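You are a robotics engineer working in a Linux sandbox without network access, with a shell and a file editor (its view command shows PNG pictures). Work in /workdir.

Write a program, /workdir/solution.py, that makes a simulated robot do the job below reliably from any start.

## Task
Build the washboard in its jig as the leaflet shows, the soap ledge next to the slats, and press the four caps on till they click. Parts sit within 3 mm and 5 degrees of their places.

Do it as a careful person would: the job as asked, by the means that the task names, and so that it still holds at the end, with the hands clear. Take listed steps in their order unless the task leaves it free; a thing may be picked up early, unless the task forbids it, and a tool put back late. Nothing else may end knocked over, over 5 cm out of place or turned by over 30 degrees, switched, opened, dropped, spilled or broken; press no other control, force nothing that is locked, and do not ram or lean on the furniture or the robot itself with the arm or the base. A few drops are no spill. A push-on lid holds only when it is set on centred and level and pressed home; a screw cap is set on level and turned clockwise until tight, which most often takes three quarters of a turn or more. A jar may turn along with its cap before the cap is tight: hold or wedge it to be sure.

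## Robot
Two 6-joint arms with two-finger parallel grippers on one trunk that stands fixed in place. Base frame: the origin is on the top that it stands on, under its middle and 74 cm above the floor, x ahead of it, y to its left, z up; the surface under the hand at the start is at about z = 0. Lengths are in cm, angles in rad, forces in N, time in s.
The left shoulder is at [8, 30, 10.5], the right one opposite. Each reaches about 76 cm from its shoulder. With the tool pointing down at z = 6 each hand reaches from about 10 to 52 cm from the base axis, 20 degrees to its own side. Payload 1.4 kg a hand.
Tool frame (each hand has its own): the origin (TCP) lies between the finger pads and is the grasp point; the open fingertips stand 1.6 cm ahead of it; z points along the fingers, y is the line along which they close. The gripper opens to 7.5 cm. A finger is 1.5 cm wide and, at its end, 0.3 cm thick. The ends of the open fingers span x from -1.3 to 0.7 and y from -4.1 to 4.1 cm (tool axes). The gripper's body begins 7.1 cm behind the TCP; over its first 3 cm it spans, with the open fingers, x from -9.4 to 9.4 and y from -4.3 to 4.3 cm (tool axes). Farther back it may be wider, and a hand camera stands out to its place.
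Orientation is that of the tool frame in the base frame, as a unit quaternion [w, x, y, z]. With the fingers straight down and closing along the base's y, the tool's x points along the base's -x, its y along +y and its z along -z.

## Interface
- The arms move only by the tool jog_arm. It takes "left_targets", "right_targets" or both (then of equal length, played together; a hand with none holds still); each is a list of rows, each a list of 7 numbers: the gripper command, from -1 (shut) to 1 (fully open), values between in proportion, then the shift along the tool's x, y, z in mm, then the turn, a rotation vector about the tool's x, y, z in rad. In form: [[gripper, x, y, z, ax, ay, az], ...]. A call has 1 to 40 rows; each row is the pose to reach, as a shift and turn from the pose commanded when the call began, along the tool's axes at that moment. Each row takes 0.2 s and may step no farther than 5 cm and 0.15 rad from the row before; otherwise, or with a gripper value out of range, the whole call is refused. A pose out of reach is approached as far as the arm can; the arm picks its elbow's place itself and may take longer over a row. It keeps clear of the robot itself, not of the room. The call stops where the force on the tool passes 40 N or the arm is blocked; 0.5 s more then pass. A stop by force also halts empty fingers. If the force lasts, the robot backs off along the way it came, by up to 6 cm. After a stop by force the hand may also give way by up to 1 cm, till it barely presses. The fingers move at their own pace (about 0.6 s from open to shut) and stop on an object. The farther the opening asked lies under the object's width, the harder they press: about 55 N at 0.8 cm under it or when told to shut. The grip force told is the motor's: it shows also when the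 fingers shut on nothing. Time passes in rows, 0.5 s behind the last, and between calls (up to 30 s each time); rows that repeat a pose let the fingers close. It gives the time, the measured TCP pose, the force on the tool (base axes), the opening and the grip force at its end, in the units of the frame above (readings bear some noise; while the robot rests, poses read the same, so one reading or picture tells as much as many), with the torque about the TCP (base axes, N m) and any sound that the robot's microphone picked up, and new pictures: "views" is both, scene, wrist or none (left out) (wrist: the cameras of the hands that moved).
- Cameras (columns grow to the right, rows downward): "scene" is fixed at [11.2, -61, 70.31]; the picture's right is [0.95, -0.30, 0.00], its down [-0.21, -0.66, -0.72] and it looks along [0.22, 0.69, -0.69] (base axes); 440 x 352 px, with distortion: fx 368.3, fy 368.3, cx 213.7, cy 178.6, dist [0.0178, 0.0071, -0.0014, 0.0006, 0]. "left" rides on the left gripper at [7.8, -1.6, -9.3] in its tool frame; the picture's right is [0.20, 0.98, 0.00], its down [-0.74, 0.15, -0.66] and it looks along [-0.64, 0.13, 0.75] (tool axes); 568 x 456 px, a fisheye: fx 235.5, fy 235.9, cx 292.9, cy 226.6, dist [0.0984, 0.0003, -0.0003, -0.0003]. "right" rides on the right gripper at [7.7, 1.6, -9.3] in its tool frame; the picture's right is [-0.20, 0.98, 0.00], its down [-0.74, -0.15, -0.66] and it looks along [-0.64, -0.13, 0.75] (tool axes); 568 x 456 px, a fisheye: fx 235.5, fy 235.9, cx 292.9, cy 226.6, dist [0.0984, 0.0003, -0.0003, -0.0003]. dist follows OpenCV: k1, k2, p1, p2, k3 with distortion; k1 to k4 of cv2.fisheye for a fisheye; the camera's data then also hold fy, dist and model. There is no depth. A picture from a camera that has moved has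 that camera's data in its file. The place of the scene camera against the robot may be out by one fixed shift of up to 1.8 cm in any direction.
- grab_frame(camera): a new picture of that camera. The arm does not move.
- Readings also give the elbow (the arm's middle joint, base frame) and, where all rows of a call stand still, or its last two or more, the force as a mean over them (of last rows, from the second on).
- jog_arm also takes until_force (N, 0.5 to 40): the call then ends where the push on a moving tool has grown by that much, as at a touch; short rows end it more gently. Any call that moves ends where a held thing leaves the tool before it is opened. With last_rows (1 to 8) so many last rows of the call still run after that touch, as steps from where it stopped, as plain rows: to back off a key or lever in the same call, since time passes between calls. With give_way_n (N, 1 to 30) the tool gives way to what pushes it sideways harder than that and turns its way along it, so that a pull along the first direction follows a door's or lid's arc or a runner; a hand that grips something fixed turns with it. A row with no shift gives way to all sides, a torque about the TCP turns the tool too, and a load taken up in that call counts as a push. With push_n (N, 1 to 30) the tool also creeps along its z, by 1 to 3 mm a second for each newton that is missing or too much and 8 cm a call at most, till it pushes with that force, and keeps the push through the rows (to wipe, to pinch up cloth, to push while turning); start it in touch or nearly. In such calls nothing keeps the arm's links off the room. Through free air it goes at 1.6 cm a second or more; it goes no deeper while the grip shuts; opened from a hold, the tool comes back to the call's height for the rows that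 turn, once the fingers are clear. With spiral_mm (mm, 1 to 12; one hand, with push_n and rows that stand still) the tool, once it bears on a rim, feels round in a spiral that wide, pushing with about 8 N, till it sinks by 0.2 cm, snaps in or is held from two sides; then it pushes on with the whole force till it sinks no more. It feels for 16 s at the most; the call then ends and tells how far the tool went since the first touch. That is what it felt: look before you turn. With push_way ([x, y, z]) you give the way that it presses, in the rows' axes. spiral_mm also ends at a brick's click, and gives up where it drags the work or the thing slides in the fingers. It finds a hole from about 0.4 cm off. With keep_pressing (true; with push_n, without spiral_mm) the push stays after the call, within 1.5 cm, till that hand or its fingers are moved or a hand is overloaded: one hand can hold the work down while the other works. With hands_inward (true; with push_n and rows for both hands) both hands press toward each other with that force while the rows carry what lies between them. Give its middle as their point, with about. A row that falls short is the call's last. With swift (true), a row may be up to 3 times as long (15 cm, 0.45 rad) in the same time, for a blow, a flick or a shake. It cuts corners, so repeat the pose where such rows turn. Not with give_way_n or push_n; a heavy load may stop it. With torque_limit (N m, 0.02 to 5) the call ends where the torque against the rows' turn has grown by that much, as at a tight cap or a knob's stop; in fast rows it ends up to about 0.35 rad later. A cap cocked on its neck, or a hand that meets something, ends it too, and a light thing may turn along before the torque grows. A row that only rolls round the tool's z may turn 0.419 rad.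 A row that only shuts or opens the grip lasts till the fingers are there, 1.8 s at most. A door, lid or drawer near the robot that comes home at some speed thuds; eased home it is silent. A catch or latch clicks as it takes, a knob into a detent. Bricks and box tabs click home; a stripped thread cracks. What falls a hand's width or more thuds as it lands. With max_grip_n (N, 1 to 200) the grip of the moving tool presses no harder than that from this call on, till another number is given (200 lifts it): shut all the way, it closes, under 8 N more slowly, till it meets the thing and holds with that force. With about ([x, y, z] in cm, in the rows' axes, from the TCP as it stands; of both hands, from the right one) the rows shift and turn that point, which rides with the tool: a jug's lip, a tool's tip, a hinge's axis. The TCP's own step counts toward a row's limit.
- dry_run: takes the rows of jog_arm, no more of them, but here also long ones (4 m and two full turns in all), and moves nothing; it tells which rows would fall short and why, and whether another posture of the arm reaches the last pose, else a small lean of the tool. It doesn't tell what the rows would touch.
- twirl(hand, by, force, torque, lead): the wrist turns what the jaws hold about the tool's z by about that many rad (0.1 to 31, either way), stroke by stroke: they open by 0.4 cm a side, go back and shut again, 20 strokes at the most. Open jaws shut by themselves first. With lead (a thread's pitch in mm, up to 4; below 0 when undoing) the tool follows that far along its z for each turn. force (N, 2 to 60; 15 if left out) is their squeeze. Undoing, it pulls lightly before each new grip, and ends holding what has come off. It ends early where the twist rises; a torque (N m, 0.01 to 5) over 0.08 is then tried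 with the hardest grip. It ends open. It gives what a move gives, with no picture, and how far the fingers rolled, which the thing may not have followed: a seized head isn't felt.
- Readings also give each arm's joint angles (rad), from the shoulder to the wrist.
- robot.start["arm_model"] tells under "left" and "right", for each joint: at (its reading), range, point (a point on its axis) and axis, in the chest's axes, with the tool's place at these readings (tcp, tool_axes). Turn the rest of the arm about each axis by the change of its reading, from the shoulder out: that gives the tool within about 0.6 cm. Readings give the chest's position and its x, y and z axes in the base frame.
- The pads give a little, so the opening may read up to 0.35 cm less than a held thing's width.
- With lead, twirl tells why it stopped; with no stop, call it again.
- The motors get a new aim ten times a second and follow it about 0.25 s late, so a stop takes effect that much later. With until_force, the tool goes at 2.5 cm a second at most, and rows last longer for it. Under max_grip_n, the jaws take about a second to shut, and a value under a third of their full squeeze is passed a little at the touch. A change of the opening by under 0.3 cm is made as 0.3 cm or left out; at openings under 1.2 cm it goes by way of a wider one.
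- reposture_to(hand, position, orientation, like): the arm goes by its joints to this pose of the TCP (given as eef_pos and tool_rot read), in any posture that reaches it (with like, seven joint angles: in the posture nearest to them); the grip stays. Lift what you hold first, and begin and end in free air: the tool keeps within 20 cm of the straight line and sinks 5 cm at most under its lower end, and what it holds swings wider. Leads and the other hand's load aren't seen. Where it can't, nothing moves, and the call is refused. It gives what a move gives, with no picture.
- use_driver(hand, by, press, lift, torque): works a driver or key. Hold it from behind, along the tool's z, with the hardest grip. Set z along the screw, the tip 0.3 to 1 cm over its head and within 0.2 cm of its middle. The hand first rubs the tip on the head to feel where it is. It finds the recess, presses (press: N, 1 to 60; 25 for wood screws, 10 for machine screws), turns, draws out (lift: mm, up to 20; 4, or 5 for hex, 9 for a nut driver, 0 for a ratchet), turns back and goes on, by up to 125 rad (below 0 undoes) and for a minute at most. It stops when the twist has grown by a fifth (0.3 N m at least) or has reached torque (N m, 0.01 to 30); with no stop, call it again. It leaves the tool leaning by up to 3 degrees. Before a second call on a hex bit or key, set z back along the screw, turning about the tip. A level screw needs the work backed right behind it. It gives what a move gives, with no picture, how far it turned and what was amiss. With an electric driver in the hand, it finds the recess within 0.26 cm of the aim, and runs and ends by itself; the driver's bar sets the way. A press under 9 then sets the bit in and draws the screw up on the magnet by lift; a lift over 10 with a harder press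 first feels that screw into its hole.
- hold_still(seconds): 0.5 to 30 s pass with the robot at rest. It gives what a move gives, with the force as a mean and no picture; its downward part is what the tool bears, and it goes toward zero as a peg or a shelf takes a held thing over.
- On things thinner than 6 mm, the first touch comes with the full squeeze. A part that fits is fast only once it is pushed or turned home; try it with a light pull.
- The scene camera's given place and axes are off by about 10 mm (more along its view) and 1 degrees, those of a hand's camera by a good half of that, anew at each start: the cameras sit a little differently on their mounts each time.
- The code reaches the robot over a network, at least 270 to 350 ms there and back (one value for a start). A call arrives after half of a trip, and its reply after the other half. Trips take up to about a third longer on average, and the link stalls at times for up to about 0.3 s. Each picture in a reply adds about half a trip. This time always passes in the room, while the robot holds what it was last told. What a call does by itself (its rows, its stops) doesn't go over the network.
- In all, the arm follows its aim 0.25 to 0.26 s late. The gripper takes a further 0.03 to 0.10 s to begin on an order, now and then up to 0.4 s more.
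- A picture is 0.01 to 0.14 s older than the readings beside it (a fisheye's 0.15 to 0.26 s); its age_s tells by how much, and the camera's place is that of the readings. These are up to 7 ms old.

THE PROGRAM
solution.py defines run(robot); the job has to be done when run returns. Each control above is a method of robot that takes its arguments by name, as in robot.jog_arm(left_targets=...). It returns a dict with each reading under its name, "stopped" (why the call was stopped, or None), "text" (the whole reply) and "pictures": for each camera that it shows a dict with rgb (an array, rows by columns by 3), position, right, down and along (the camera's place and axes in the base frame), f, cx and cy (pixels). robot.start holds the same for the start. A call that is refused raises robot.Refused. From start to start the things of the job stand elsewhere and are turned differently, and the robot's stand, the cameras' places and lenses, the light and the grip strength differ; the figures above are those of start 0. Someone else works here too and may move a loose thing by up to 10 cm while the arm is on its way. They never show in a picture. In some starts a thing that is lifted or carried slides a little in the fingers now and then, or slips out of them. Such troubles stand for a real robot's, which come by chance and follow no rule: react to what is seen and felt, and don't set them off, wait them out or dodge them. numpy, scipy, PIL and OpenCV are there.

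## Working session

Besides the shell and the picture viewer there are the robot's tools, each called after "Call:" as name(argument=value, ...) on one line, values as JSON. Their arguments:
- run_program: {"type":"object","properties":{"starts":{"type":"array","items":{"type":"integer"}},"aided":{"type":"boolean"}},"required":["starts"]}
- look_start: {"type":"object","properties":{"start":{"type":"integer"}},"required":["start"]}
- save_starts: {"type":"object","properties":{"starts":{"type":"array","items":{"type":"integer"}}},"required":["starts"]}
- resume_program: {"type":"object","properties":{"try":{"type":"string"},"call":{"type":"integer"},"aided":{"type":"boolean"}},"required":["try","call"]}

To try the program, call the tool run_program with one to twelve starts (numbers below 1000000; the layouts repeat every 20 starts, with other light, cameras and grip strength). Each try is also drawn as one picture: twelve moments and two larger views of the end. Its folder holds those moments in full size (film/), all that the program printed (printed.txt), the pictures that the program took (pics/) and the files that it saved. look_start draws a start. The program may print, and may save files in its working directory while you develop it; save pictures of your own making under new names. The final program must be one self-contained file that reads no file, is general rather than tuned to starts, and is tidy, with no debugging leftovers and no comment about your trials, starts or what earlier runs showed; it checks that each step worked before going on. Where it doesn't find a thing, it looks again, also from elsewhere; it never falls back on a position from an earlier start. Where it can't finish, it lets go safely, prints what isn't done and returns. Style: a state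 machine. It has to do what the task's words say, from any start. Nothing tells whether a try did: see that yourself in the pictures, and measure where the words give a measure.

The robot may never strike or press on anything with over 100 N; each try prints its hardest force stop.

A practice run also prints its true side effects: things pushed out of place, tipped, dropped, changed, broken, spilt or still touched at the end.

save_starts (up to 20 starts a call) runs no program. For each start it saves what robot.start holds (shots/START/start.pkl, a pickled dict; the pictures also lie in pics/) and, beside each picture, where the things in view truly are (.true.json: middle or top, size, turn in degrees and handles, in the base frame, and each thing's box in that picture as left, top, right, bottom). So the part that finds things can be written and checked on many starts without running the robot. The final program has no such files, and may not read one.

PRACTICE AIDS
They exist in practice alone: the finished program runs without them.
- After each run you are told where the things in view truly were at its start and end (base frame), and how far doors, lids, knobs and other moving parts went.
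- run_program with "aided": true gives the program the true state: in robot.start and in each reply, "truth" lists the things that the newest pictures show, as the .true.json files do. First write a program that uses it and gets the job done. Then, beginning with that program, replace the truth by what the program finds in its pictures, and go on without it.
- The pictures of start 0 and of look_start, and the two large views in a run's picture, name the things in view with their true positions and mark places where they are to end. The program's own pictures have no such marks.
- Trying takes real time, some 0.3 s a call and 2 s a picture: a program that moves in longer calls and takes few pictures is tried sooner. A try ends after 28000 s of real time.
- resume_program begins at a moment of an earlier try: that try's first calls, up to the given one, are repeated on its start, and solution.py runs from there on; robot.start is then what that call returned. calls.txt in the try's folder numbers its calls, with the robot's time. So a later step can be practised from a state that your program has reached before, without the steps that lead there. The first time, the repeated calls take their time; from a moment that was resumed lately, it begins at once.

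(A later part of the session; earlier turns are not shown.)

```bash
cd /workdir && du -sh runs shots v 2>/dev/null; ls runs | wc -l; du -sh runs/049_start100; ls runs/049_start100; sed -n 1,420p solution.py
```

```text
74G	runs
116M	shots
3.6M	v
160
583M	runs/049_start100
calls.txt
ck
dev.txt
film
film.png
log.pkl
ov
pics
printed.txt
solution.py
"""Builds the washboard in its jig, guided by the hand cameras.

Every part has a solid model. The models' edges are matched to each picture, and a Kalman filter keeps
the places of the parts together with the errors of the arms' readings. A state machine takes the parts
in the leaflet's order: find, grip, carry, seat, let go, check.

Lengths are in cm and angles in rad. A pose is a 4 x 4 matrix. A twist is a shift and a rotation vector
in a pose's own axes. The x axis of a long part runs along it, and its origin is on its underside.
"""
import functools
import itertools
from types import SimpleNamespace

import cv2
import numpy as np
from scipy.fft import irfft2, rfft2
from scipy.ndimage import gaussian_filter1d
from scipy.optimize import linprog
from scipy.spatial import ConvexHull
from scipy.spatial.transform import Rotation

DEG = np.pi / 180


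# ---------------------------------------------------------------- poses

def step(twist):
    """The pose, or stack of poses, that a twist leads to."""
    twist = np.asarray(twist, float)
    out = np.zeros(twist.shape[:-1] + (4, 4))
    turns = Rotation.from_rotvec(twist[..., 3:].reshape(-1, 3).copy()).as_matrix()
    out[..., :3, :3] = turns.reshape(twist.shape[:-1] + (3, 3))
    out[..., :3, 3] = twist[..., :3]
    out[..., 3, 3] = 1
    return out


def pose(x=0., y=0., z=0., roll=0., pitch=0., yaw=0.):
    """The pose of a shift and a rotation vector; arrays give a stack of poses."""
    return step(np.stack(np.broadcast_arrays(x, y, z, roll, pitch, yaw), -1))


def framed(position, rotation):
    return step(np.r_[position, rotation.as_rotvec()])


def inv(frame):
    return np.linalg.inv(frame)


def diff(first, second):
    """The twist that leads from the first pose to the second."""
    between = inv(first) @ second
    turns = Rotation.from_matrix(between[..., :3, :3].reshape(-1, 3, 3)).as_rotvec()
    return np.concatenate([between[..., :3, 3], turns.reshape(between.shape[:-2] + (3,))], -1)


def apply(frame, points):
    return np.asarray(points, float) @ frame[..., :3, :3].swapaxes(-1, -2) + frame[..., None, :3, 3]


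def adjoint(frame):
    """The matrix that takes a twist from the frame's own axes to those it is given in."""
    turn = frame[:3, :3]
    return np.block([[turn, np.cross(frame[:3, 3], turn.T).T], [np.zeros((3, 3)), turn]])


def heading(frame):
    """The angle of the frame about the vertical, told by its y axis."""
    return np.arctan2(-frame[..., 0, 1], frame[..., 1, 1])


def course(frame):
    """The angle of the frame about the vertical, told by its x axis, so that it holds for a rolled part."""
    return np.arctan2(frame[1, 0], frame[0, 0])


def wrap(angle):
    return (angle + np.pi) % (2 * np.pi) - np.pi


def level_axes(frame):
    """The matrix that takes a twist to the frame's own axes from level ones of the same course."""
    return adjoint(inv(frame) @ pose(*frame[:3, 3], yaw=course(frame)))


def raised(frame, height):
    return pose(z=height) @ frame


def drawn_up(tool, distance):
    """The tool's pose when it is drawn up in the plane of its pads."""
    way = np.eye(3)[2] - tool[2, 1] * tool[:3, 1]
    return pose(*distance * way / np.linalg.norm(way)) @ tool


def grid(*values):
    """All combinations of the values, one array for each argument."""
    return [column.ravel() for column in np.meshgrid(*values, indexing='ij')]


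DOWN = pose(pitch=np.pi)
HALF_TURN = pose(yaw=np.pi)


# ---------------------------------------------------------------- solid models

PAINTS = dict(table=(150, 136, 104), wood=(150, 131, 96), blue=(46, 67, 88), teal=(66, 126, 121),
              mint=(70, 140, 134), plate=(82, 66, 60), yellow=(172, 149, 46), brass=(150, 118, 36),
              white=(195, 196, 188), black=(42, 44, 44), hole=(8, 16, 16))
PAINT = {name: number for number, name in enumerate(PAINTS)}


def tone(rgb):
    return np.log(np.maximum(rgb, 0) + 12)


COLOURS = np.array(list(PAINTS.values()), float)
TONES = tone(COLOURS)
GLOSS = np.array([0.8 * (name in ('plate', 'blue')) for name in PAINTS])


def box(xs, ys, zs):
    return np.array(list(itertools.product(xs, ys, zs)), float)


def both(size):
    return -size, size


def lathe(x, y, profile, sides=12):
    """A round piece about the vertical through (x, y), from (radius, height) pairs."""
    angle = np.arange(sides) * 2 * np.pi / sides
    rim = np.c_[np.cos(angle), np.sin(angle), np.zeros(sides)] * 2 / (1 + np.cos(np.pi / sides))
    return np.vstack([rim * radius + (x, y, z) for radius, z in profile])


def bar(xs, ys, zs, radius):
    """A box whose upright and upper edges are rounded."""
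    points = []
    for (x, sx), (y, sy) in itertools.product(zip(xs, (-1, 1)), zip(ys, (-1, 1))):
        core = np.array([x - sx * radius, y - sy * radius, zs[1] - radius])
        for around, up in zip(*grid(np.linspace(0, np.pi / 2, 4), np.linspace(0, np.pi / 2, 4))):
            way = np.array([sx * np.cos(around) * np.cos(up), sy * np.sin(around) * np.cos(up), np.sin(up)])
            points.append(core + radius * way)
            if up == 0:
                points.append([*points[-1][:2], zs[0]])
    return np.unique(np.round(points, 9), axis=0)


class Shape:
    """Convex pieces, each given as (corners, paint, weight of its edges), with points along their edges."""

    def __init__(self, pieces):
        self.pieces, rows = [], []
        for corners, paint, weight in pieces:
            hull = ConvexHull(corners)
            _, first, face = np.unique(hull.equations.round(5) + 0., axis=0, return_index=True, return_inverse=True)
            planes = hull.equations[first]
            self.pieces.append((planes, PAINT[paint], corners.min(0), corners.max(0)))
            for (a, m), b in np.ndenumerate(hull.neighbors):
                if face[a] < face[b]:
                    start, end = corners[np.delete(hull.simplices[a], m)]
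                    length = np.linalg.norm(end - start)
                    count = max(1, round(length / 0.12))
                    same = np.r_[(end - start) / length, planes[face[a], :3], planes[face[b], :3],
                                 length / count, weight]
                    rows.append(np.c_[np.linspace(start, end, 2 * count + 1)[1::2], np.tile(same, (count, 1))])
        rows = np.vstack(rows)
        self.points, self.tangent, self.normal_a, self.normal_b = np.split(rows[:, :12], 4, axis=1)
        self.length, self.weight = rows[:, 12], rows[:, 13]
        self.sharp = (self.normal_a * self.normal_b).sum(1) < 0.75
        self.low = np.min([piece[2] for piece in self.pieces], 0)
        self.high = np.max([piece[3] for piece in self.pieces], 0)
        self.middle = np.average(self.points, 0, self.length) * (0, 0, 1)
        self.outline = self.points[np.unique((self.points / 0.6).round(), axis=0, return_index=True)[1]]

    def distance(self, points, limit):
        """About how far the points, in the shape's axes, lie outside it, up to the limit."""
        out = np.full(len(points), float(limit))
        near = np.flatnonzero(((points > self.low - limit) & (points < self.high + limit)).all(1))
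        for planes, _, low, high in self.pieces:
            close = near[((points[near] > low - limit) & (points[near] < high + limit)).all(1)]
            out[close] = np.minimum(out[close], (points[close] @ planes[:, :3].T + planes[:, 3]).max(1))
        return out


STILE_Y = 7.3
STUD_X = (-10.4, 12.8)
SLAT_X = (4.3, 1.3, -1.7, -4.7, -7.7)
NAME_X = 8.75
WALL_Y = 55
PLATE_TOP, NOTCH_FLOOR, STILE_TOP, STRIP_TOP, STUD_TOP = 1.8, 2.6, 3.4, 4.3, 5.1
KEEL = 5.9
CAP_RADIUS, CAP_HALF = 0.9, 0.75


def build_shapes():
    jig = [(box(both(15.25), both(10.47), (0, 1.7)), 'plate', 1)]
    for end, y in itertools.product((-1, 1), both(STILE_Y)):
        jig.append((box((end * 14.07, end * 14.8), (y - 1.98, y + 1.98), (1.7, 2.55)), 'yellow', 1))
        jig += [(box((end * 11.64, end * 14.07), (y + side * 1.26, y + side * 1.98), (1.7, 2.55)), 'yellow', 1)
                for side in (-1, 1)]
    blocks = [(-14, -9.06), (11.52, 14)] + [(x + 1.345, x + 1.655) for x in SLAT_X]
    stile = [(box(both(14), both(1.2), (0, 0.63)), 'wood', 1)]
    stile += [(box(xs, both(1.2), (0.63, 1.48)), 'wood', 1) for xs in blocks]
    for x in STUD_X:
        stile.append((lathe(x, 0, [(0.385, 1.48), (0.385, 2.3), (0.26, 2.42)]), 'brass', 1))
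        stile.append((lathe(x, 0, [(0.26, 2.42), (0.26, 3.13), (0.16, 3.25)]), 'brass', 1))
    strip = [(box(both(12.8), both(1.2), (0, 0.85)), 'teal', 1)]
    strip += [(lathe(x, 0, [(0.45, 0.848), (0.45, 0.852)], 16), 'hole', 1) for x in both(11.6)]
    slat = [(box(both(8.5), both(1.3), (0, 0.71)), 'wood', 1),
            (bar(both(5.94), both(0.59), (0.71, 2.09), 0.46), 'wood', 0.5),
            (box(both(KEEL), both(0.59), (-0.5, 0)), 'wood', 1)]
    name = [(box(both(8.5), both(2.7), (0, 0.71)), 'wood', 1),
            (bar(both(5.93), (-2.53, -1.45), (0.71, 2.05), 0.36), 'wood', 0.5),
            (box(both(KEEL), (-2.53, -1.45), (-0.5, 0)), 'wood', 0),
            (box(both(5.89), (-1.06, 2.55), (0.71, 0.714)), 'mint', 1)]
    dome = [(CAP_RADIUS, -CAP_HALF), (CAP_RADIUS, 0.45), (0.63, 0.603), (0.315, 0.713)]
    cap = [(lathe(0, 0, dome, 20), 'white', 1), (lathe(0, 0, [(0.3, -0.752), (0.3, -0.748)]), 'black', 1)]
    stile_board = [(box(both(15), both(10.5), (0, 0.63)), 'blue', 1)]
    stile_board += [(box((x - 0.48, x + 0.48), both(10), (0.63, 1.48)), 'wood', 0.4) for x in both(9.03)]
    slat_board = [(box(both(15), both(12), (0, 0.65)), 'blue', 1)]
    slat_board += [(box((-14.3, 15.05), (y - 0.47, y + 0.47), (0.65, 1.5)), 'wood', 0.4) for y in (-4.3, 10.3)]
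    slat_board += [(lathe(x, -9.8, [(0.22, 0.65), (0.22, 1.45)], 8), 'wood', 0) for x in (-11, -6, -1, 4)]
    pieces = {'jig': jig, 'stile board': stile_board, 'slat board': slat_board, 'stile': stile,
              'name board': name, 'slat': slat, 'strip': strip, 'cap': cap}
    return {kind: Shape(parts) for kind, parts in pieces.items()}


def finger_shape(side):
    """A finger in the tool's axes, with its pad at y = 0."""
    levels = [box((0.7, far), (side * inner, side * outer), [z]) for z, far, inner, outer in
              ((1.6, -0.51, 0, 0.26), (-1.09, -2.84, 0.07, 0.74), (-4.7, -6.1, 0.31, 2.24), (-6.1, -6.1, 0.31, 2.5))]
    return Shape([(np.vstack(levels[i:i + 2]), 'black', weight) for i, weight in enumerate((1, 1, 0))])


SHAPES = build_shapes()
SURROUNDINGS = Shape([(np.vstack([box((16.3, 50), both(30), [0]), box((34, 50), both(30), [30])]), 'white', 0),
                      (box(both(50), (WALL_Y, WALL_Y + 5), (0, 50)), 'white', 0),
                      (box(both(50), (-90, -50), (0, 6)), 'white', 0)])
FINGERS = {side: finger_shape(side) for side in (-1, 1)}
PALM = Shape([(box((-5.5, 1.0), both(4.6), (-9, -5.9)), 'black', 0),
              (box((-5, 0.9), both(6.2), (-6.9, -5.9)), 'black', 0),
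              (box(both(3), both(3), (-16, -9)), 'black', 0)])
HAND_BACK = np.array([(x, y, -4.8 if x < -4 else -7.1)
                      for x, y in zip(*grid(np.linspace(-9.4, 9.4, 13), np.linspace(-4.3, 4.3, 7)))])
HAND_CORNERS = np.r_[box((-5.5, 1), both(4.6), (-9, -5.9)), box([7.8], both(1.6), [-9.3])]
FINGER_TIP = 1.6
FULL_OPENING = 7.5


def hand_points(opening):
    """Points on the outside of the hand, in the tool's axes."""
    return np.vstack([FINGERS[side].outline + (0, side * opening / 2, 0) for side in (-1, 1)] + [HAND_BACK])


def clearance(items, frames, points, limit):
    """How far the points, carried by each of the frames, stay from the table and the items, up to the limit."""
    points = apply(frames, points)
    flat = points.reshape(-1, 3)
    distances = [shape.distance(apply(inv(frame), flat), limit) for shape, frame in items]
    return np.min(distances + [np.minimum(flat[:, 2], limit)], 0).reshape(points.shape[:-1]).min(-1)


# ---------------------------------------------------------------- pictures

CLUTTER = 0.12
SAMPLES_PER_CLUE = 6.
PROFILE_STEP = 0.5
FINE_REACH, WIDE_REACH = 4, 30


class Lens:
    """A fisheye lens."""

    def __init__(self, picture):
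        self.focal = np.array([picture['f'], picture['fy']])
        self.centre = np.array([picture['cx'], picture['cy']])
        self.size = np.array(picture['rgb'].shape[1::-1])
        self.terms = np.r_[np.array(picture['dist'], float)[::-1], 1]
        self.angles = np.linspace(0, 1.7, 2000)
        self.radii = self.bend(self.angles)

    def bend(self, angle):
        return angle * np.polyval(self.terms, angle * angle)

    def project(self, points):
        across = np.hypot(points[..., 0], points[..., 1]) + 1e-12
        radius = self.bend(np.arctan2(across, points[..., 2]))
        return points[..., :2] * (radius / across)[..., None] * self.focal + self.centre

    def rays(self, pixels):
        flat = (pixels - self.centre) / self.focal
        radius = np.hypot(flat[..., 0], flat[..., 1]) + 1e-12
        angle = np.interp(radius, self.radii, self.angles)
        return np.concatenate([flat * (np.sin(angle) / radius)[..., None], np.cos(angle)[..., None]], -1)

    def shows(self, pixels, margin=4):
        inside = ((pixels > margin) & (pixels < self.size - 1 - margin)).all(-1)
        return inside & (np.linalg.norm(pixels - self.centre, axis=-1) < 280 - margin)


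def sample(image, pixels):
    columns, rows = (pixels[..., i].astype(np.float32) for i in (0, 1))
    return cv2.remap(image, columns, rows, cv2.INTER_CUBIC, borderMode=cv2.BORDER_REPLICATE)


def paint_odds(tones):
    """For each paint, how likely it is that a tone shows it, in light or shade."""
    miss = tones[..., None, :] - TONES
    light = miss.mean(-1)
    likely = np.exp(-0.5 * (3 * miss.var(-1) / 0.12 ** 2 + (light / np.where(light < 0, 0.5, 0.35)) ** 2))
    return likely / (likely.sum(-1, keepdims=True) + 0.01)


def balanced(rgb):
    """The picture without its colour cast, which is told by the paints that come nearest to its colours."""
    tones, tint = tone(rgb[::8, ::8].reshape(-1, 3).astype(float)), np.zeros(3)
    for _ in range(5):
        odds = paint_odds(tones - tint)
        tint = (odds.sum(1) @ tones - odds.sum(0) @ TONES) / (odds.sum() + 1)
        tint -= tint.mean()
    return (rgb * np.exp(-tint)).astype(np.float32)


def crosses(origin, reciprocal, low, high):
    """Which rays from the origin pass through the box."""
    a, b = (low - origin) * reciprocal, (high - origin) * reciprocal
    leave = np.maximum(a, b).min(1)
    return (np.minimum(a, b).max(1) <= leave) & (leave > 0)


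def cast(rays, items, table):
    """Depth, item number, paint and normal of what each ray from the origin meets. Items are (shape, pose)."""
    up = table[:3, 2]
    depth = np.minimum(table[:3, 3] @ up / np.minimum(rays @ up, -1e-3), 1e4)
    who, paint, normal = np.full(len(rays), -1), np.full(len(rays), PAINT['table']), np.tile(up, (len(rays), 1))
    for number, (shape, frame) in enumerate(items):
        turn = frame[:3, :3]
        origin, ways = -turn.T @ frame[:3, 3], rays @ turn + 1e-12
        near = np.flatnonzero(crosses(origin, 1 / ways, shape.low, shape.high))
        ways, reciprocal = ways[near], 1 / ways[near]
        for planes, colour, low, high in shape.pieces if len(near) else ():
            close = np.flatnonzero(crosses(origin, reciprocal, low, high))
            slope = ways[close] @ planes[:, :3].T
            meet = -(planes[:, :3] @ origin + planes[:, 3]) / slope
            enter = np.where(slope < 0, meet, -1e9)
            face, enter, leave = enter.argmax(1), enter.max(1), np.where(slope > 0, meet, 1e9).min(1)
            hit = (enter > 0) & (enter < leave) & (enter < depth[near[close]])
            at = near[close[hit]]
            depth[at], who[at], paint[at], normal[at] = enter[hit], number, colour, planes[face[hit], :3] @ turn.T
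    return depth, who, paint, normal


def edge_points(lens, shape, frame, spacing):
    """Rows of point, pixel, normal in the picture and weight along the edges that face the camera."""
    towards = inv(frame)[:3, 3] - shape.points
    a, b = (shape.normal_a * towards).sum(1) > 0, (shape.normal_b * towards).sum(1) > 0
    index = np.flatnonzero(((a != b) | (a & b & shape.sharp)) & (shape.weight > 0))
    points = apply(frame, shape.points[index])
    pixels = lens.project(points)
    along = (lens.project(points + 0.01 * shape.tangent[index] @ frame[:3, :3].T) - pixels) / 0.01
    scale = np.linalg.norm(along, axis=1) + 1e-9
    spaced = np.diff(np.floor(np.cumsum(np.minimum(scale * shape.length[index] / spacing, 1))), prepend=0) > 0
    rows = np.c_[points, pixels, -along[:, 1] / scale, along[:, 0] / scale, shape.weight[index]]
    return rows[spaced & lens.shows(pixels) & (points[:, 2] > 0.5)]


def visible_edges(lens, items, table, wanted, spacing):
    """Samples of the wanted items' edges that the picture should show, with the change of tone across each.

    A glossy side that is seen at a grazing angle mirrors the table.
    """
    found = [edge_points(lens, *items[number], spacing) for number in wanted]
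    item, rows = np.repeat(wanted, [len(rows) for rows in found]), np.vstack(found)
    points, pixels, normals = rows[:, :3], rows[:, 3:5], rows[:, 5:7]
    rays = lens.rays(pixels + np.array([-1.6, 1.6, -0.3, 0.3])[:, None, None] * normals)
    depth, who, paint, facing = (values.reshape(4, len(rows), *values.shape[1:])
                                 for values in cast(rays.reshape(-1, 3), items, table))
    distance, spots = np.linalg.norm(points, axis=1), rays * depth[..., None]

    def one_face(a, b):
        level = np.abs(((spots[a] - spots[b]) * facing[a]).sum(1)) < 0.08
        return (paint[a] == paint[b]) & ((facing[a] * facing[b]).sum(1) > 0.8) & level

    def one_side(a, b):
        close = np.abs(depth[a] - depth[b]) < 0.06 * distance
        return one_face(a, b) | ((who[a] == who[b]) & (paint[a] == paint[b]) & close & (paint[0] != paint[1]))

    keep = (depth[2:] > 0.99 * distance - np.where(who[2:] == item, 0.3, 0.05)).all(0)
    keep &= ~one_face(0, 1) & ~one_face(2, 3) & one_side(0, 2) & one_side(1, 3)
    behind = depth[:2] > 1.01 * distance + 0.25
    upward = np.clip(facing[:2] @ table[:3, 2], -0.3, 1)
    light = (0.42 + 0.58 * upward) * np.where(behind, 0.5 + 0.32 * upward[::-1], 1)
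    mirror = GLOSS[paint[:2]] * (np.abs(upward) < 0.5) * (1 - np.abs((facing[:2] * rays[:2]).sum(2))) ** 2.5
    tones = tone(np.hypot(COLOURS[paint[:2]] * light[..., None], COLOURS[PAINT['table']] * mirror[..., None]))
    change = tones[1] - tones[0]
    weight = rows[:, 7] * np.clip(np.linalg.norm(change, axis=1) / 0.5, 0.3, 1)
    doubt = np.where(((who[:2] < 0) & (depth[:2] > distance + 5)).any(0), 3., 1.)
    slope = np.stack([((lens.project(points + nudge) - pixels) * normals).sum(1) / 1e-3
                      for nudge in np.eye(3) * 1e-3], 1)
    return SimpleNamespace(item=item[keep], point=points[keep], pixel=pixels[keep], normal=normals[keep],
                           weight=weight[keep], slope=slope[keep], change=change[keep], doubt=doubt[keep])


def edge_candidates(image, edges, reach):
    """Where, within reach along each sample's normal, the picture has a fitting edge, and how well it fits."""
    offsets = np.arange(-reach - 3, reach + 3.01, PROFILE_STEP)
    line = edges.pixel[:, None] + offsets[:, None] * edges.normal[:, None]
    tangent = edges.normal[:, None, ::-1] * (1, -1)
    profile = sum(sample(image, line + k * tangent) for k in (-1, 0, 1)) / 3
    steep = np.linalg.norm(gaussian_filter1d(profile, 0.7 / PROFILE_STEP, axis=1, order=1)[:, 6:-6], axis=2)
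    tones = tone(gaussian_filter1d(profile, 0.7 / PROFILE_STEP, axis=1))
    change, expected = tones[:, 10:-2] - tones[:, 2:-10], 0.9 * edges.change[:, None]
    miss = (change - expected) / edges.doubt[:, None, None]
    tolerance = 0.05 + 0.5 * expected.std(2) + 0.1 * np.abs(change.mean(2))
    match = np.exp(-0.5 * (miss.var(2) / tolerance ** 2 + (miss.mean(2) / 0.55) ** 2))
    size = (change ** 2).sum(2)
    crest = (steep[:, 1:-1] > steep[:, :-2]) & (steep[:, 1:-1] >= steep[:, 2:])
```

```bash
cd /workdir && for d in runs/0[0-3][0-9]_* runs/04[0-5]_*; do [ -d "$d" ] && rm -rf "$d/ck" "$d/ov" "$d/log.pkl" "$d/pics"; done; du -sh runs; df -h . | tail -1; sed -n 420,860p solution.py
```

```text
19G	runs
/dev/vda        252G   21G   61G  26% /
    crest = (steep[:, 1:-1] > steep[:, :-2]) & (steep[:, 1:-1] >= steep[:, 2:])
    quality = np.where(crest, (match * size / (size + 0.04))[:, 1:-1], 0)
    best, row = np.argsort(-quality, 1)[:, :6 if reach > 8 else 3], np.arange(len(quality))[:, None]
    a, b, c = (steep[row, best + k] for k in range(3))
    fine = np.clip(0.5 * (a - c) / np.minimum(a - 2 * b + c, -1e-9), -1, 1)
    return -reach + PROFILE_STEP * (best + 1 + fine), quality[row, best]


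def twist_rows(edges, chosen, frame):
    """How the chosen samples move along their normals with a twist of the frame that carries them."""
    slope, turn = edges.slope[chosen], frame[:3, :3]
    return np.c_[slope @ turn, np.cross(edges.point[chosen] - frame[:3, 3], slope) @ turn]


def anneal(rows, weight, offsets, quality, mean, root, guess, reach):
    """Fits a state to edge candidates, from many beginnings and with an ever narrower kernel.

    The state's prior has the given mean and the covariance root @ root.T; rows @ state are the samples'
    offsets. Returns the new mean and root, and how well each sample is met.
    """
    spread = rows @ root
    size, modes = np.linalg.eigh(spread.T @ spread / len(rows))
    strong = np.flatnonzero(size > 1e-5)[-14 if reach > FINE_REACH else 0:]
    size, modes = np.sqrt(size[strong]), modes[:, strong]
    spread, offsets = spread @ modes, offsets - (rows @ mean)[:, None]
    unit = np.eye(len(size))
    first = np.linalg.solve(spread.T @ spread + unit, spread.T @ (rows @ (guess - mean)))
    beginnings = np.random.default_rng(0).normal(size=(min(48, int(reach ** 2) // 6), len(size)))
    tries = first + np.r_[np.zeros((1, len(size))), beginnings * np.minimum(1, reach / 5 / size)]
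    for width in np.geomspace(0.4 * reach, max(0.7, reach / 14), 8):
        pull = quality * np.exp(-0.5 * ((offsets - (tries @ spread.T)[..., None]) / width) ** 2)
        total = pull.sum(2)
        trust = weight * total / (total + CLUTTER) / (SAMPLES_PER_CLUE * width ** 2)
        aim = (pull * offsets).sum(2) / (total + 1e-12)
        information = (spread.T * trust[:, None]) @ spread + unit
        tries = np.linalg.solve(information, ((trust * aim) @ spread)[..., None])[..., 0]
    total = (quality * np.exp(-0.5 * ((offsets - (tries @ spread.T)[..., None]) / width) ** 2)).sum(2)
    best = np.argmax(np.log1p(total / CLUTTER) @ weight / SAMPLES_PER_CLUE - 0.5 * (tries ** 2).sum(1))
    shrink = np.linalg.cholesky(np.linalg.inv(information[best])) - unit
    return (mean + root @ (modes @ tries[best]), root + root @ modes @ shrink @ modes.T,
            total[best] / (total[best] + CLUTTER))


# ---------------------------------------------------------------- the arms' kinematics

JOINTS = [0, 1, 3, 4, 5, 6]
ELBOW_STRAIGHT, ELBOW_BEND, JOINT_MARGIN = 0.25, (0.4, 2.6), 0.06
FOOT_RADIUS, FOOT_HEIGHT = 7, 18
WOBBLE = np.r_[[0.15] * 3, [0.006] * 3]
JOINT_ERRORS = np.array([0.01, 0.01, 0.01, 0.03, 0.03, 0.01])
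FOOT_ERRORS = np.array([0.45, 0.3, 0.3, 0.008, 0.014, 0.008])
ARM_ERRORS = np.r_[JOINT_ERRORS, FOOT_ERRORS, [0.008] * 4, [0.3] * 3, [0.04] * 3, WOBBLE]


class Chain:
    """Forward and inverse kinematics of one arm, for stacks of joint angles or poses."""

    def __init__(self, model, chest):
        self.home, self.limits = np.array(model['at'])[JOINTS], np.array(model['range'])[JOINTS]
        self.limits[2] = ELBOW_BEND
        self.points, axes = np.array(model['point'])[JOINTS] + chest, np.array(model['axis'])[JOINTS]
        self.axes = axes / np.linalg.norm(axes, axis=1)[:, None]
        self.tool = framed(np.array(model['tcp']) + chest, Rotation.from_matrix(np.array(model['tool_axes']).T))
        self.roll_sense = np.sign(self.axes[5] @ self.tool[:3, 2])
        self.screws = np.zeros((6, 4, 4))
        self.screws[:, :3, :3] = np.cross(np.eye(3), self.axes[:, None])
        self.screws[:, :3, 3] = np.cross(self.points, self.axes)

    def forward(self, angles):
        """The tool's poses, their Jacobians in the tool's axes, and a point on each joint's axis."""
        frame, axes, points = np.tile(np.eye(4), (len(angles), 1, 1)), [], []
        for screw, axis, point, angle in zip(self.screws, self.axes, self.points, (angles - self.home).T):
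            axes.append(frame[:, :3, :3] @ axis)
            points.append(frame[:, :3, :3] @ point + frame[:, :3, 3])
            angle = angle[:, None, None]
            frame = frame @ (np.eye(4) + np.sin(angle) * screw + (1 - np.cos(angle)) * (screw @ screw))
        frame, axes, points = frame @ self.tool, np.stack(axes, 1), np.stack(points, 1)
        columns = [np.cross(axes, frame[:, None, :3, 3] - points) @ frame[:, :3, :3], axes @ frame[:, :3, :3]]
        return frame, np.concatenate(columns, 2).swapaxes(1, 2), points

    def approach(self, poses, turn_weight, low=-np.inf, high=np.inf):
        """The joint angles within the bounds that come closest to the poses, and how far they miss them."""
        wrist = (poses @ inv(self.tool) @ np.r_[self.points[5], 1])[:, :2] - self.points[0, :2]
        bearing = np.arctan2(wrist[:, 1], wrist[:, 0])
        angles = np.tile([0, 0.5, 1.2, 1.2, np.pi / 2, 0], (len(poses), 1))
        angles[:, 0] = bearing * self.axes[0, 2]
        angles[:, 5] = wrap(bearing - heading(poses)) * self.roll_sense
        scale, busy, miss = np.repeat([1, turn_weight], 3), np.arange(len(poses)), np.zeros(len(poses))
        for _ in range(14):
            now = angles[busy]
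            frame, jacobian, _ = self.forward(now)
            error, jacobian = diff(frame, poses[busy]) * scale, jacobian * scale[:, None]
            miss[busy] = np.abs(error).max(1)
            for _ in range(3):
                back = jacobian.swapaxes(1, 2)
                change = np.linalg.solve(back @ jacobian + 0.1 * np.eye(6), back @ error[..., None])[..., 0]
                barred = ((now <= low) & (change < -1e-9)) | ((now >= high) & (change > 1e-9))
                if not barred.any():
                    break
                jacobian = jacobian * ~(barred & (barred.cumsum(1) == 1))[:, None]
            angles[busy] = np.clip(now + change / np.maximum(1, np.abs(change).max(1, keepdims=True) / 0.5), low, high)
            busy = busy[miss[busy] > 1e-3]
            if not len(busy):
                break
        angles[:, 5] = wrap(angles[:, 5])
        return angles, miss

    def solve(self, poses):
        """Joint angles for the poses, and their slack from the limits and the arms' feet (below 0 if out of reach).

        The elbow's slack counts half, as a nearly straight elbow has little reach left.
        """
        poses = poses.reshape(-1, 4, 4)
        angles, miss = self.approach(poses, 20)
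        slack = np.minimum((angles - self.limits[:, 0]) * (1, 1, 0.5, 1, 1, 1), self.limits[:, 1] - angles).min(1)
        apart = np.abs(apply(poses, HAND_CORNERS)) - (*np.abs(self.points[0, :2]), FOOT_HEIGHT)
        apart[..., 2] = np.maximum(apart[..., 2], 0)
        slack = np.minimum(slack, (np.linalg.norm(apart, axis=2).min(1) - FOOT_RADIUS) / 15)
        return angles, np.where(miss < 0.01, slack, -1)

    def nearest(self, poses):
        """Joint angles for the poses, kept off their limits. The tool rather leans than leaves its place."""
        return self.approach(poses, 4, *(self.limits + (JOINT_MARGIN, -JOINT_MARGIN)).T)[0]

    def error_basis(self, frame):
        """How each of the arm's errors twists the tool: joint zeros, mounting, sag, the hand's seat, wobble."""
        _, (jacobian,), (points,) = self.forward(self.solve(frame)[0])
        tip, axes = frame[:3, 3], frame[:3, :3] @ jacobian[3:]
        loads = ((points[2] + 2 * points[3] + tip) / 4, (2 * points[3] + tip) / 3, (points[3] + tip) / 2, tip)
        sag = [jacobian[:, j] * np.cross(axes[:, j], load - points[j])[2] / 20 for j, load in enumerate(loads, 1)]
        return np.c_[jacobian, adjoint(inv(frame) @ pose(*self.points[0])), np.array(sag).T, np.eye(6), np.eye(6)]


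# ---------------------------------------------------------------- moving an arm

ROW_SHIFT, ROW_TURN = 3.0, 0.11
DITHER = np.array([6, 13, 13, 11, 10, 12]) * 1e-3
STIFFNESS = np.array([80, 80, 80, 10, 10, 10]) * 100.
MOST_LAG = np.repeat([0.5, 0.015], 3)
SNAP = 'snap'


class Trouble(Exception):
    """A step did not go as planned."""


def camera_pose(picture):
    return framed(picture['position'], Rotation.from_matrix(np.c_[picture['right'], picture['down'], picture['along']]))


def between(start, end, shares, turn=None):
    """Poses on the straight way between two poses, turning about the vertical by the given angle."""
    turn = wrap(heading(end) - heading(start)) if turn is None else turn
    first, last = np.eye(4), np.eye(4)
    first[:3, :3], last[:3, :3] = start[:3, :3], end[:3, :3]
    rest = diff(first, pose(yaw=-turn) @ last)
    poses = pose(yaw=shares * turn) @ first @ step(shares[:, None] * rest)
    poses[:, :3, 3] = start[:3, 3] + shares[:, None] * (end - start)[:3, 3]
    return poses


class Arm:
    """One arm: its readings, the pose last commanded, and the estimate of where its hand truly is."""

    def __init__(self, robot, name, first_slot):
        self.robot, self.name, self.heard, self.load, self.mishaps = robot, name, '', None, []
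        self.chain = Chain(robot.start['arm_model'][name], np.array(robot.start['chest position']))
        self.take(robot.start)
        self.lens = Lens(robot.start['pictures'][name])
        self.eye = self.stated_eye = inv(self.read) @ camera_pose(robot.start['pictures'][name])
        self.command = self.last_look = self.read
        self.lag, self.opening, self.errors = np.eye(4), FULL_OPENING, np.zeros(len(ARM_ERRORS))
        self.error_slot = first_slot + np.arange(len(ARM_ERRORS))
        self.eye_slot = first_slot + len(ARM_ERRORS) + np.arange(6)

    def take(self, reply):
        w, x, y, z = reply[self.name + '_tool_rot']
        self.read = framed(reply[self.name + '_eef_pos'], Rotation.from_quat([x, y, z, w]))
        self.width, self.elbow = reply[self.name + '_width'], reply[self.name + '_joint angles'][3]
        self.heard += reply.get('heard') or ''

    def memory(self, read):
        """How much of the wobble seen in the last picture still holds at this reading."""
        moved = np.linalg.norm(diff(self.last_look, read) * (1, 1, 1, 20, 20, 20))
        return 1.0 if moved < 0.02 else 0.96 * np.exp(-moved / 30)

    def error(self, read):
        basis = self.chain.error_basis(read)
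        basis[:, -6:] *= self.memory(read)
        return step(basis @ self.errors)

    @property
    def tool(self):
        return self.read @ self.error(self.read)

    @property
    def give(self):
        """The twist by which the command must lead the soft arm for each N with which it presses straight down."""
        jacobian = self.chain.forward(self.chain.solve(self.read)[0])[1][0]
        return jacobian / STIFFNESS @ jacobian[:3].T @ -self.read[2, :3]

    def aim(self, tool):
        """The command that brings the tool to the true pose."""
        return tool @ inv(self.error(tool @ inv(self.error(tool)))) @ inv(self.lag)

    def holds(self, body, spare=0.25):
        return -0.4 < self.width - body.width < spare

    def play(self, poses):
        """Commands the poses, one to a row."""
        while len(poses):
            twists = diff(self.command, poses[:40])
            count = max(1, int(np.cumprod(np.linalg.norm(twists[:, 3:], axis=1) < 1.6).sum()))
            grip = 2 * self.opening / FULL_OPENING - 1
            rows = [[float(grip), *(twist * (10, 10, 10, 1, 1, 1)).tolist()] for twist in twists[:count]]
            reply = self.robot.jog_arm(**{self.name + '_targets': rows})
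            self.take(reply)
            if reply['stopped']:
                self.command = self.read @ inv(self.lag)
                raise Trouble(reply['stopped'])
            self.command, poses = poses[count - 1], poses[count:]
            if self.load and not self.holds(self.load):
                raise Trouble('the part has left the fingers')

    def line(self, start, end, pace=1.0):
        """Rows from one pose to another that start and end gently: straight if the arm can, else by its joints."""
        chain, samples = self.chain, np.linspace(0, 1, 21)
        first, last = chain.nearest(np.array([start, end]))
        swing = (last - first)[0] * chain.axes[0, 2] - (last - first)[5] * chain.roll_sense
        turn = swing + wrap(heading(end) - heading(start) - swing)
        straight = chain.solve(between(start, end, samples, turn))[1].min() > JOINT_MARGIN

        def path(shares):
            if straight:
                return between(start, end, shares, turn)
            return chain.forward(first + shares[:, None] * (last - first))[0]

        poses = path(samples)
        strides = np.linalg.norm(diff(poses[:-1], poses[1:]).reshape(-1, 2, 3), axis=2) / (ROW_SHIFT, ROW_TURN)
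        speed = np.convolve(np.ones(int(len(strides) * strides.max() / pace) + 2), np.ones(3))[:-1]
        return path(np.cumsum(speed) / speed.sum())

    def shortfall(self, poses):
        """How far the arm would at worst stay from the poses."""
        poses = np.array(poses)
        misses = diff(self.chain.forward(self.chain.nearest(poses))[0], poses)
        return np.linalg.norm(misses * np.repeat([1, 10], 3), axis=1).max()

    def slack(self, tools):
        """How far the joints stay from their limits with the tool at each of the true poses."""
        return self.chain.solve(tools @ inv(self.lag @ self.error(self.read)))[1]

    def way(self, stops, pace=1.0):
        """Rows that take the tool through the true poses."""
        aims = [self.command] + [self.aim(stop) for stop in stops]
        if self.shortfall(aims[1:]) > 7:
            raise Trouble('the place is out of reach')
        return np.concatenate([self.line(start, end, pace) for start, end in zip(aims, aims[1:])])

    def shaken(self, poses, strength):
        """The poses, kept within reach, with the joints rocked to and fro, which frees them of their friction."""
        rock = (strength * (-1.) ** np.arange(len(poses)))[:, None] * DITHER
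        return self.chain.forward(self.chain.nearest(poses) + rock)[0]

    def move(self, *stops, pace=1.0, settle=False):
        """Moves through free air. With settle, the arm is shaken to rest on the last pose."""
        rows = self.way(stops, pace)
        strength = np.r_[np.linspace(1.1, 0.35, 10 if settle else 0), 0, 0]
        self.play(np.r_[rows, self.shaken(np.tile(rows[-1], (len(strength), 1, 1)), strength)])
        if settle:
            rest = diff(self.command @ self.lag, self.read)
            if np.linalg.norm(rest[:3]) > 1.2:
                raise Trouble('something is in the way')
            self.lag = step(np.clip(diff(np.eye(4), self.lag) + rest / 2, -MOST_LAG, MOST_LAG))

    def bend_elbow(self):
        """Brings an elbow that was pushed past straight back to its usual side, drawing the hand up and in."""
        target = pose(*0.2 * (self.chain.points[0] - self.read[:3, 3])[:2], 5) @ self.read
        x, y, z, w = Rotation.from_matrix(target[:3, :3]).as_quat().tolist()
        like = np.insert(self.chain.nearest(target[None])[0], 2, 0).tolist()
        self.take(self.robot.reposture_to(hand=self.name, position=target[:3, 3].tolist(), orientation=[w, x, y, z],
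                                          like=like))
        self.command = target

    def grip(self, opening):
        self.opening = opening
        self.play(np.tile(self.command, (3, 1, 1)))

    def picture(self):
        reply = self.robot.grab_frame(camera=self.name)
        picture = reply['pictures'][self.name]
        self.heard += reply.get('heard') or ''
        self.read = camera_pose(picture) @ inv(self.stated_eye)
        return SimpleNamespace(arm=self, image=balanced(picture['rgb']), read=self.read, width=self.width,
                               basis=self.chain.error_basis(self.read))

    def sees(self, tools, points):
        """Which of the points the camera shows past the open fingers, for each pose of the tool."""
        local = apply(inv(tools @ self.eye), points)
        pixels = self.lens.project(local)
        columns, rows = (np.clip(pixels[..., i] / 4, 0, self.lens.size[i] // 4 - 1).astype(int) for i in (0, 1))
        return self.lens.shows(pixels, 12) & self.free_view[rows, columns]

    def free_view(self):
        rows, columns = np.indices(self.lens.size[::-1] // 4)
        rays = self.lens.rays(4. * np.c_[columns.ravel(), rows.ravel()])
        hand = [(shape, inv(self.eye) @ frame) for shape, frame in hand_items(FULL_OPENING)]
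        return (cast(rays, hand, pose(z=-1e3))[1] < 0).reshape(rows.shape)


def hand_items(width):
    return [(FINGERS[side], pose(y=side * width / 2)) for side in (-1, 1)] + [(PALM, np.eye(4))]


# ---------------------------------------------------------------- the estimate of the scene

FIXTURES = ('jig', 'stile board', 'slat board')
INVENTORY = {'jig': 1, 'stile board': 1, 'slat board': 1, 'strip': 2, 'name board': 1, 'stile': 2, 'slat': 5, 'cap': 4}
EYE_ERRORS = np.r_[[0.55] * 3, [0.006] * 3]
DRIFT = np.array([0.04, 0.04, 0.004, 2e-4, 2e-4, 2e-3])
PLAY = np.array([0.06, 0.06, 0.03, 0.004, 0.002, 0.005])
NO_SHIFT = np.zeros((1, 3))
SLIDES, SLIDE_TOLL = np.outer((0, -1, 1, -2, 2), (1, 0, 0)), 7
MOUNT_SHIFTS = np.r_[NO_SHIFT, box(*[both(0.8)] * 3)]
CHANCE, NEAR_MISS = 0.4, 0.55


class Body:
    """A thing in the scene. Its pose is None till it is found, and is given in the tool's axes while it is held.

    The columns of jump are the twists by which it may have moved since the last picture; jump is None if it is
    taken to lie still. seat is its pose in the jig once it is built in.
    """

    def __init__(self, kind, first_slot):
        self.kind, self.shape, self.slot = kind, SHAPES[kind], first_slot + np.arange(6)
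        self.pose = self.holder = self.seat = self.match = self.jump = self.last_seen = None
        self.searches, self.checked, self.handled = 0, False, False

    @property
    def place(self):
        """The pose in the base frame, held or not."""
        return self.holder.tool @ self.pose if self.holder else self.pose

    @property
    def tumbled(self):
        return abs(self.pose[1, 2]) > 0.5 if self.holder else self.pose[2, 2] < 0.64

    @property
    def width(self):
        """What the fingers span when they hold it."""
        return HANDLING[self.kind].thickness if self.tumbled else HANDLING[self.kind].width


def tally(weight, met):
    """How many edge samples there are, the share that is met, and how far that exceeds chance or a near miss."""
    return SimpleNamespace(size=weight.sum(), support=weight @ met / (weight.sum() + 1e-9),
                           evidence=weight @ (met - CHANCE), merit=weight @ (met - NEAR_MISS))


def clearly_better(match, other):
    return match.merit > other.merit + 2 + 0.02 * other.size


class World:
    """All things and both arms' errors, with their joint covariance."""

    def __init__(self, robot):
        own = np.r_[ARM_ERRORS, EYE_ERRORS]
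        self.arms = [Arm(robot, name, number * len(own)) for number, name in enumerate(('left', 'right'))]
        kinds = [kind for kind, count in INVENTORY.items() for _ in range(count)]
        self.bodies = [Body(kind, 2 * len(own) + 6 * number) for number, kind in enumerate(kinds)]
        self.jig = self.bodies[0]
        self.cov = np.diag(np.r_[own, own, np.ones(6 * len(kinds))] ** 2)

    def known(self):
        return [body for body in self.bodies if body.pose is not None]

    def missing(self):
        return [body for body in self.bodies if body.pose is None and body.seat is None]

    def laden(self, body):
        """Whether the body is a stile that bears other parts, so that it must not be carried off."""
        return body.kind == 'stile' and any(part.seat is not None for part in self.bodies if part.kind != 'stile')

    def lying(self, without=None):
        """Shape and pose of all known things that no hand holds, and of the leaflet, wall and washing."""
        items = [(body.shape, body.pose) for body in self.known() if not body.holder and body is not without]
        return items + [(SURROUNDINGS, frame) for shape, frame in items if shape is self.jig.shape]

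    def fade(self, slot, keep, spread):
        self.cov[slot] *= keep
        self.cov[:, slot] *= keep
        self.cov[slot, slot] += np.square(spread)

    def put(self, body, frame, spread, jump=None, holder=None):
        """Sets a body's pose anew. The spreads are given in level axes, or in the tool's if the body is held."""
        for arm in self.arms:
            arm.load = body if arm is holder else None if arm.load is body else arm.load
        axes = np.eye(6) if frame is None else adjoint(inv(frame)) if holder else level_axes(frame)
        body.pose, body.holder, body.jump = frame, holder, None if jump is None else axes * jump
        body.handled |= bool(holder)
        self.fade(body.slot, 0, 0)
        self.cov[np.ix_(body.slot, body.slot)] = axes * np.square(spread) @ axes.T

    def anchor(self):
        """Takes the built-in bodies to lie on their seats in the jig, within the play that they have there."""
        for body in self.bodies:
            if body.seat is not None and self.jig.pose is not None:
                body.pose, body.jump, carry = self.jig.pose @ body.seat, None, adjoint(inv(body.seat))
                self.cov[body.slot] = carry @ self.cov[self.jig.slot]
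                self.cov[:, body.slot] = self.cov[:, self.jig.slot] @ carry.T
                self.fade(body.slot, 1, PLAY)

    def lose(self, body):
        """Forgets a body's pose. If it was last found without being handled since, the same search goes on."""
        if body.last_seen is None or body.handled:
            body.last_seen, body.searches, body.handled = body.place[:2, 3], 0, False
        for lost in [body] + [part for part in self.known() if part.seat is not None and body is self.jig]:
            self.put(lost, None, 1)

    def prior(self):
        return np.zeros(len(self.cov)), np.linalg.cholesky(self.cov + 1e-12 * np.eye(len(self.cov)))

    def correct(self, state, cov):
        for arm in self.arms:
            arm.errors, arm.eye = arm.errors + state[arm.error_slot], arm.eye @ step(state[arm.eye_slot])
        for body in self.known():
            body.pose = body.pose @ step(state[body.slot])
        self.cov = cov

    def commit(self, view, belief):
        state, root = belief
        self.correct(state, root @ root.T)
        view.camera = self.layout(view)[0]

    def layout(self, view, state=None):
        """The camera's pose, and the hand and the known bodies in its axes, with the state added."""
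        arm, state = view.arm, np.zeros(len(self.cov)) if state is None else state
        eye = arm.eye @ step(state[arm.eye_slot])
```

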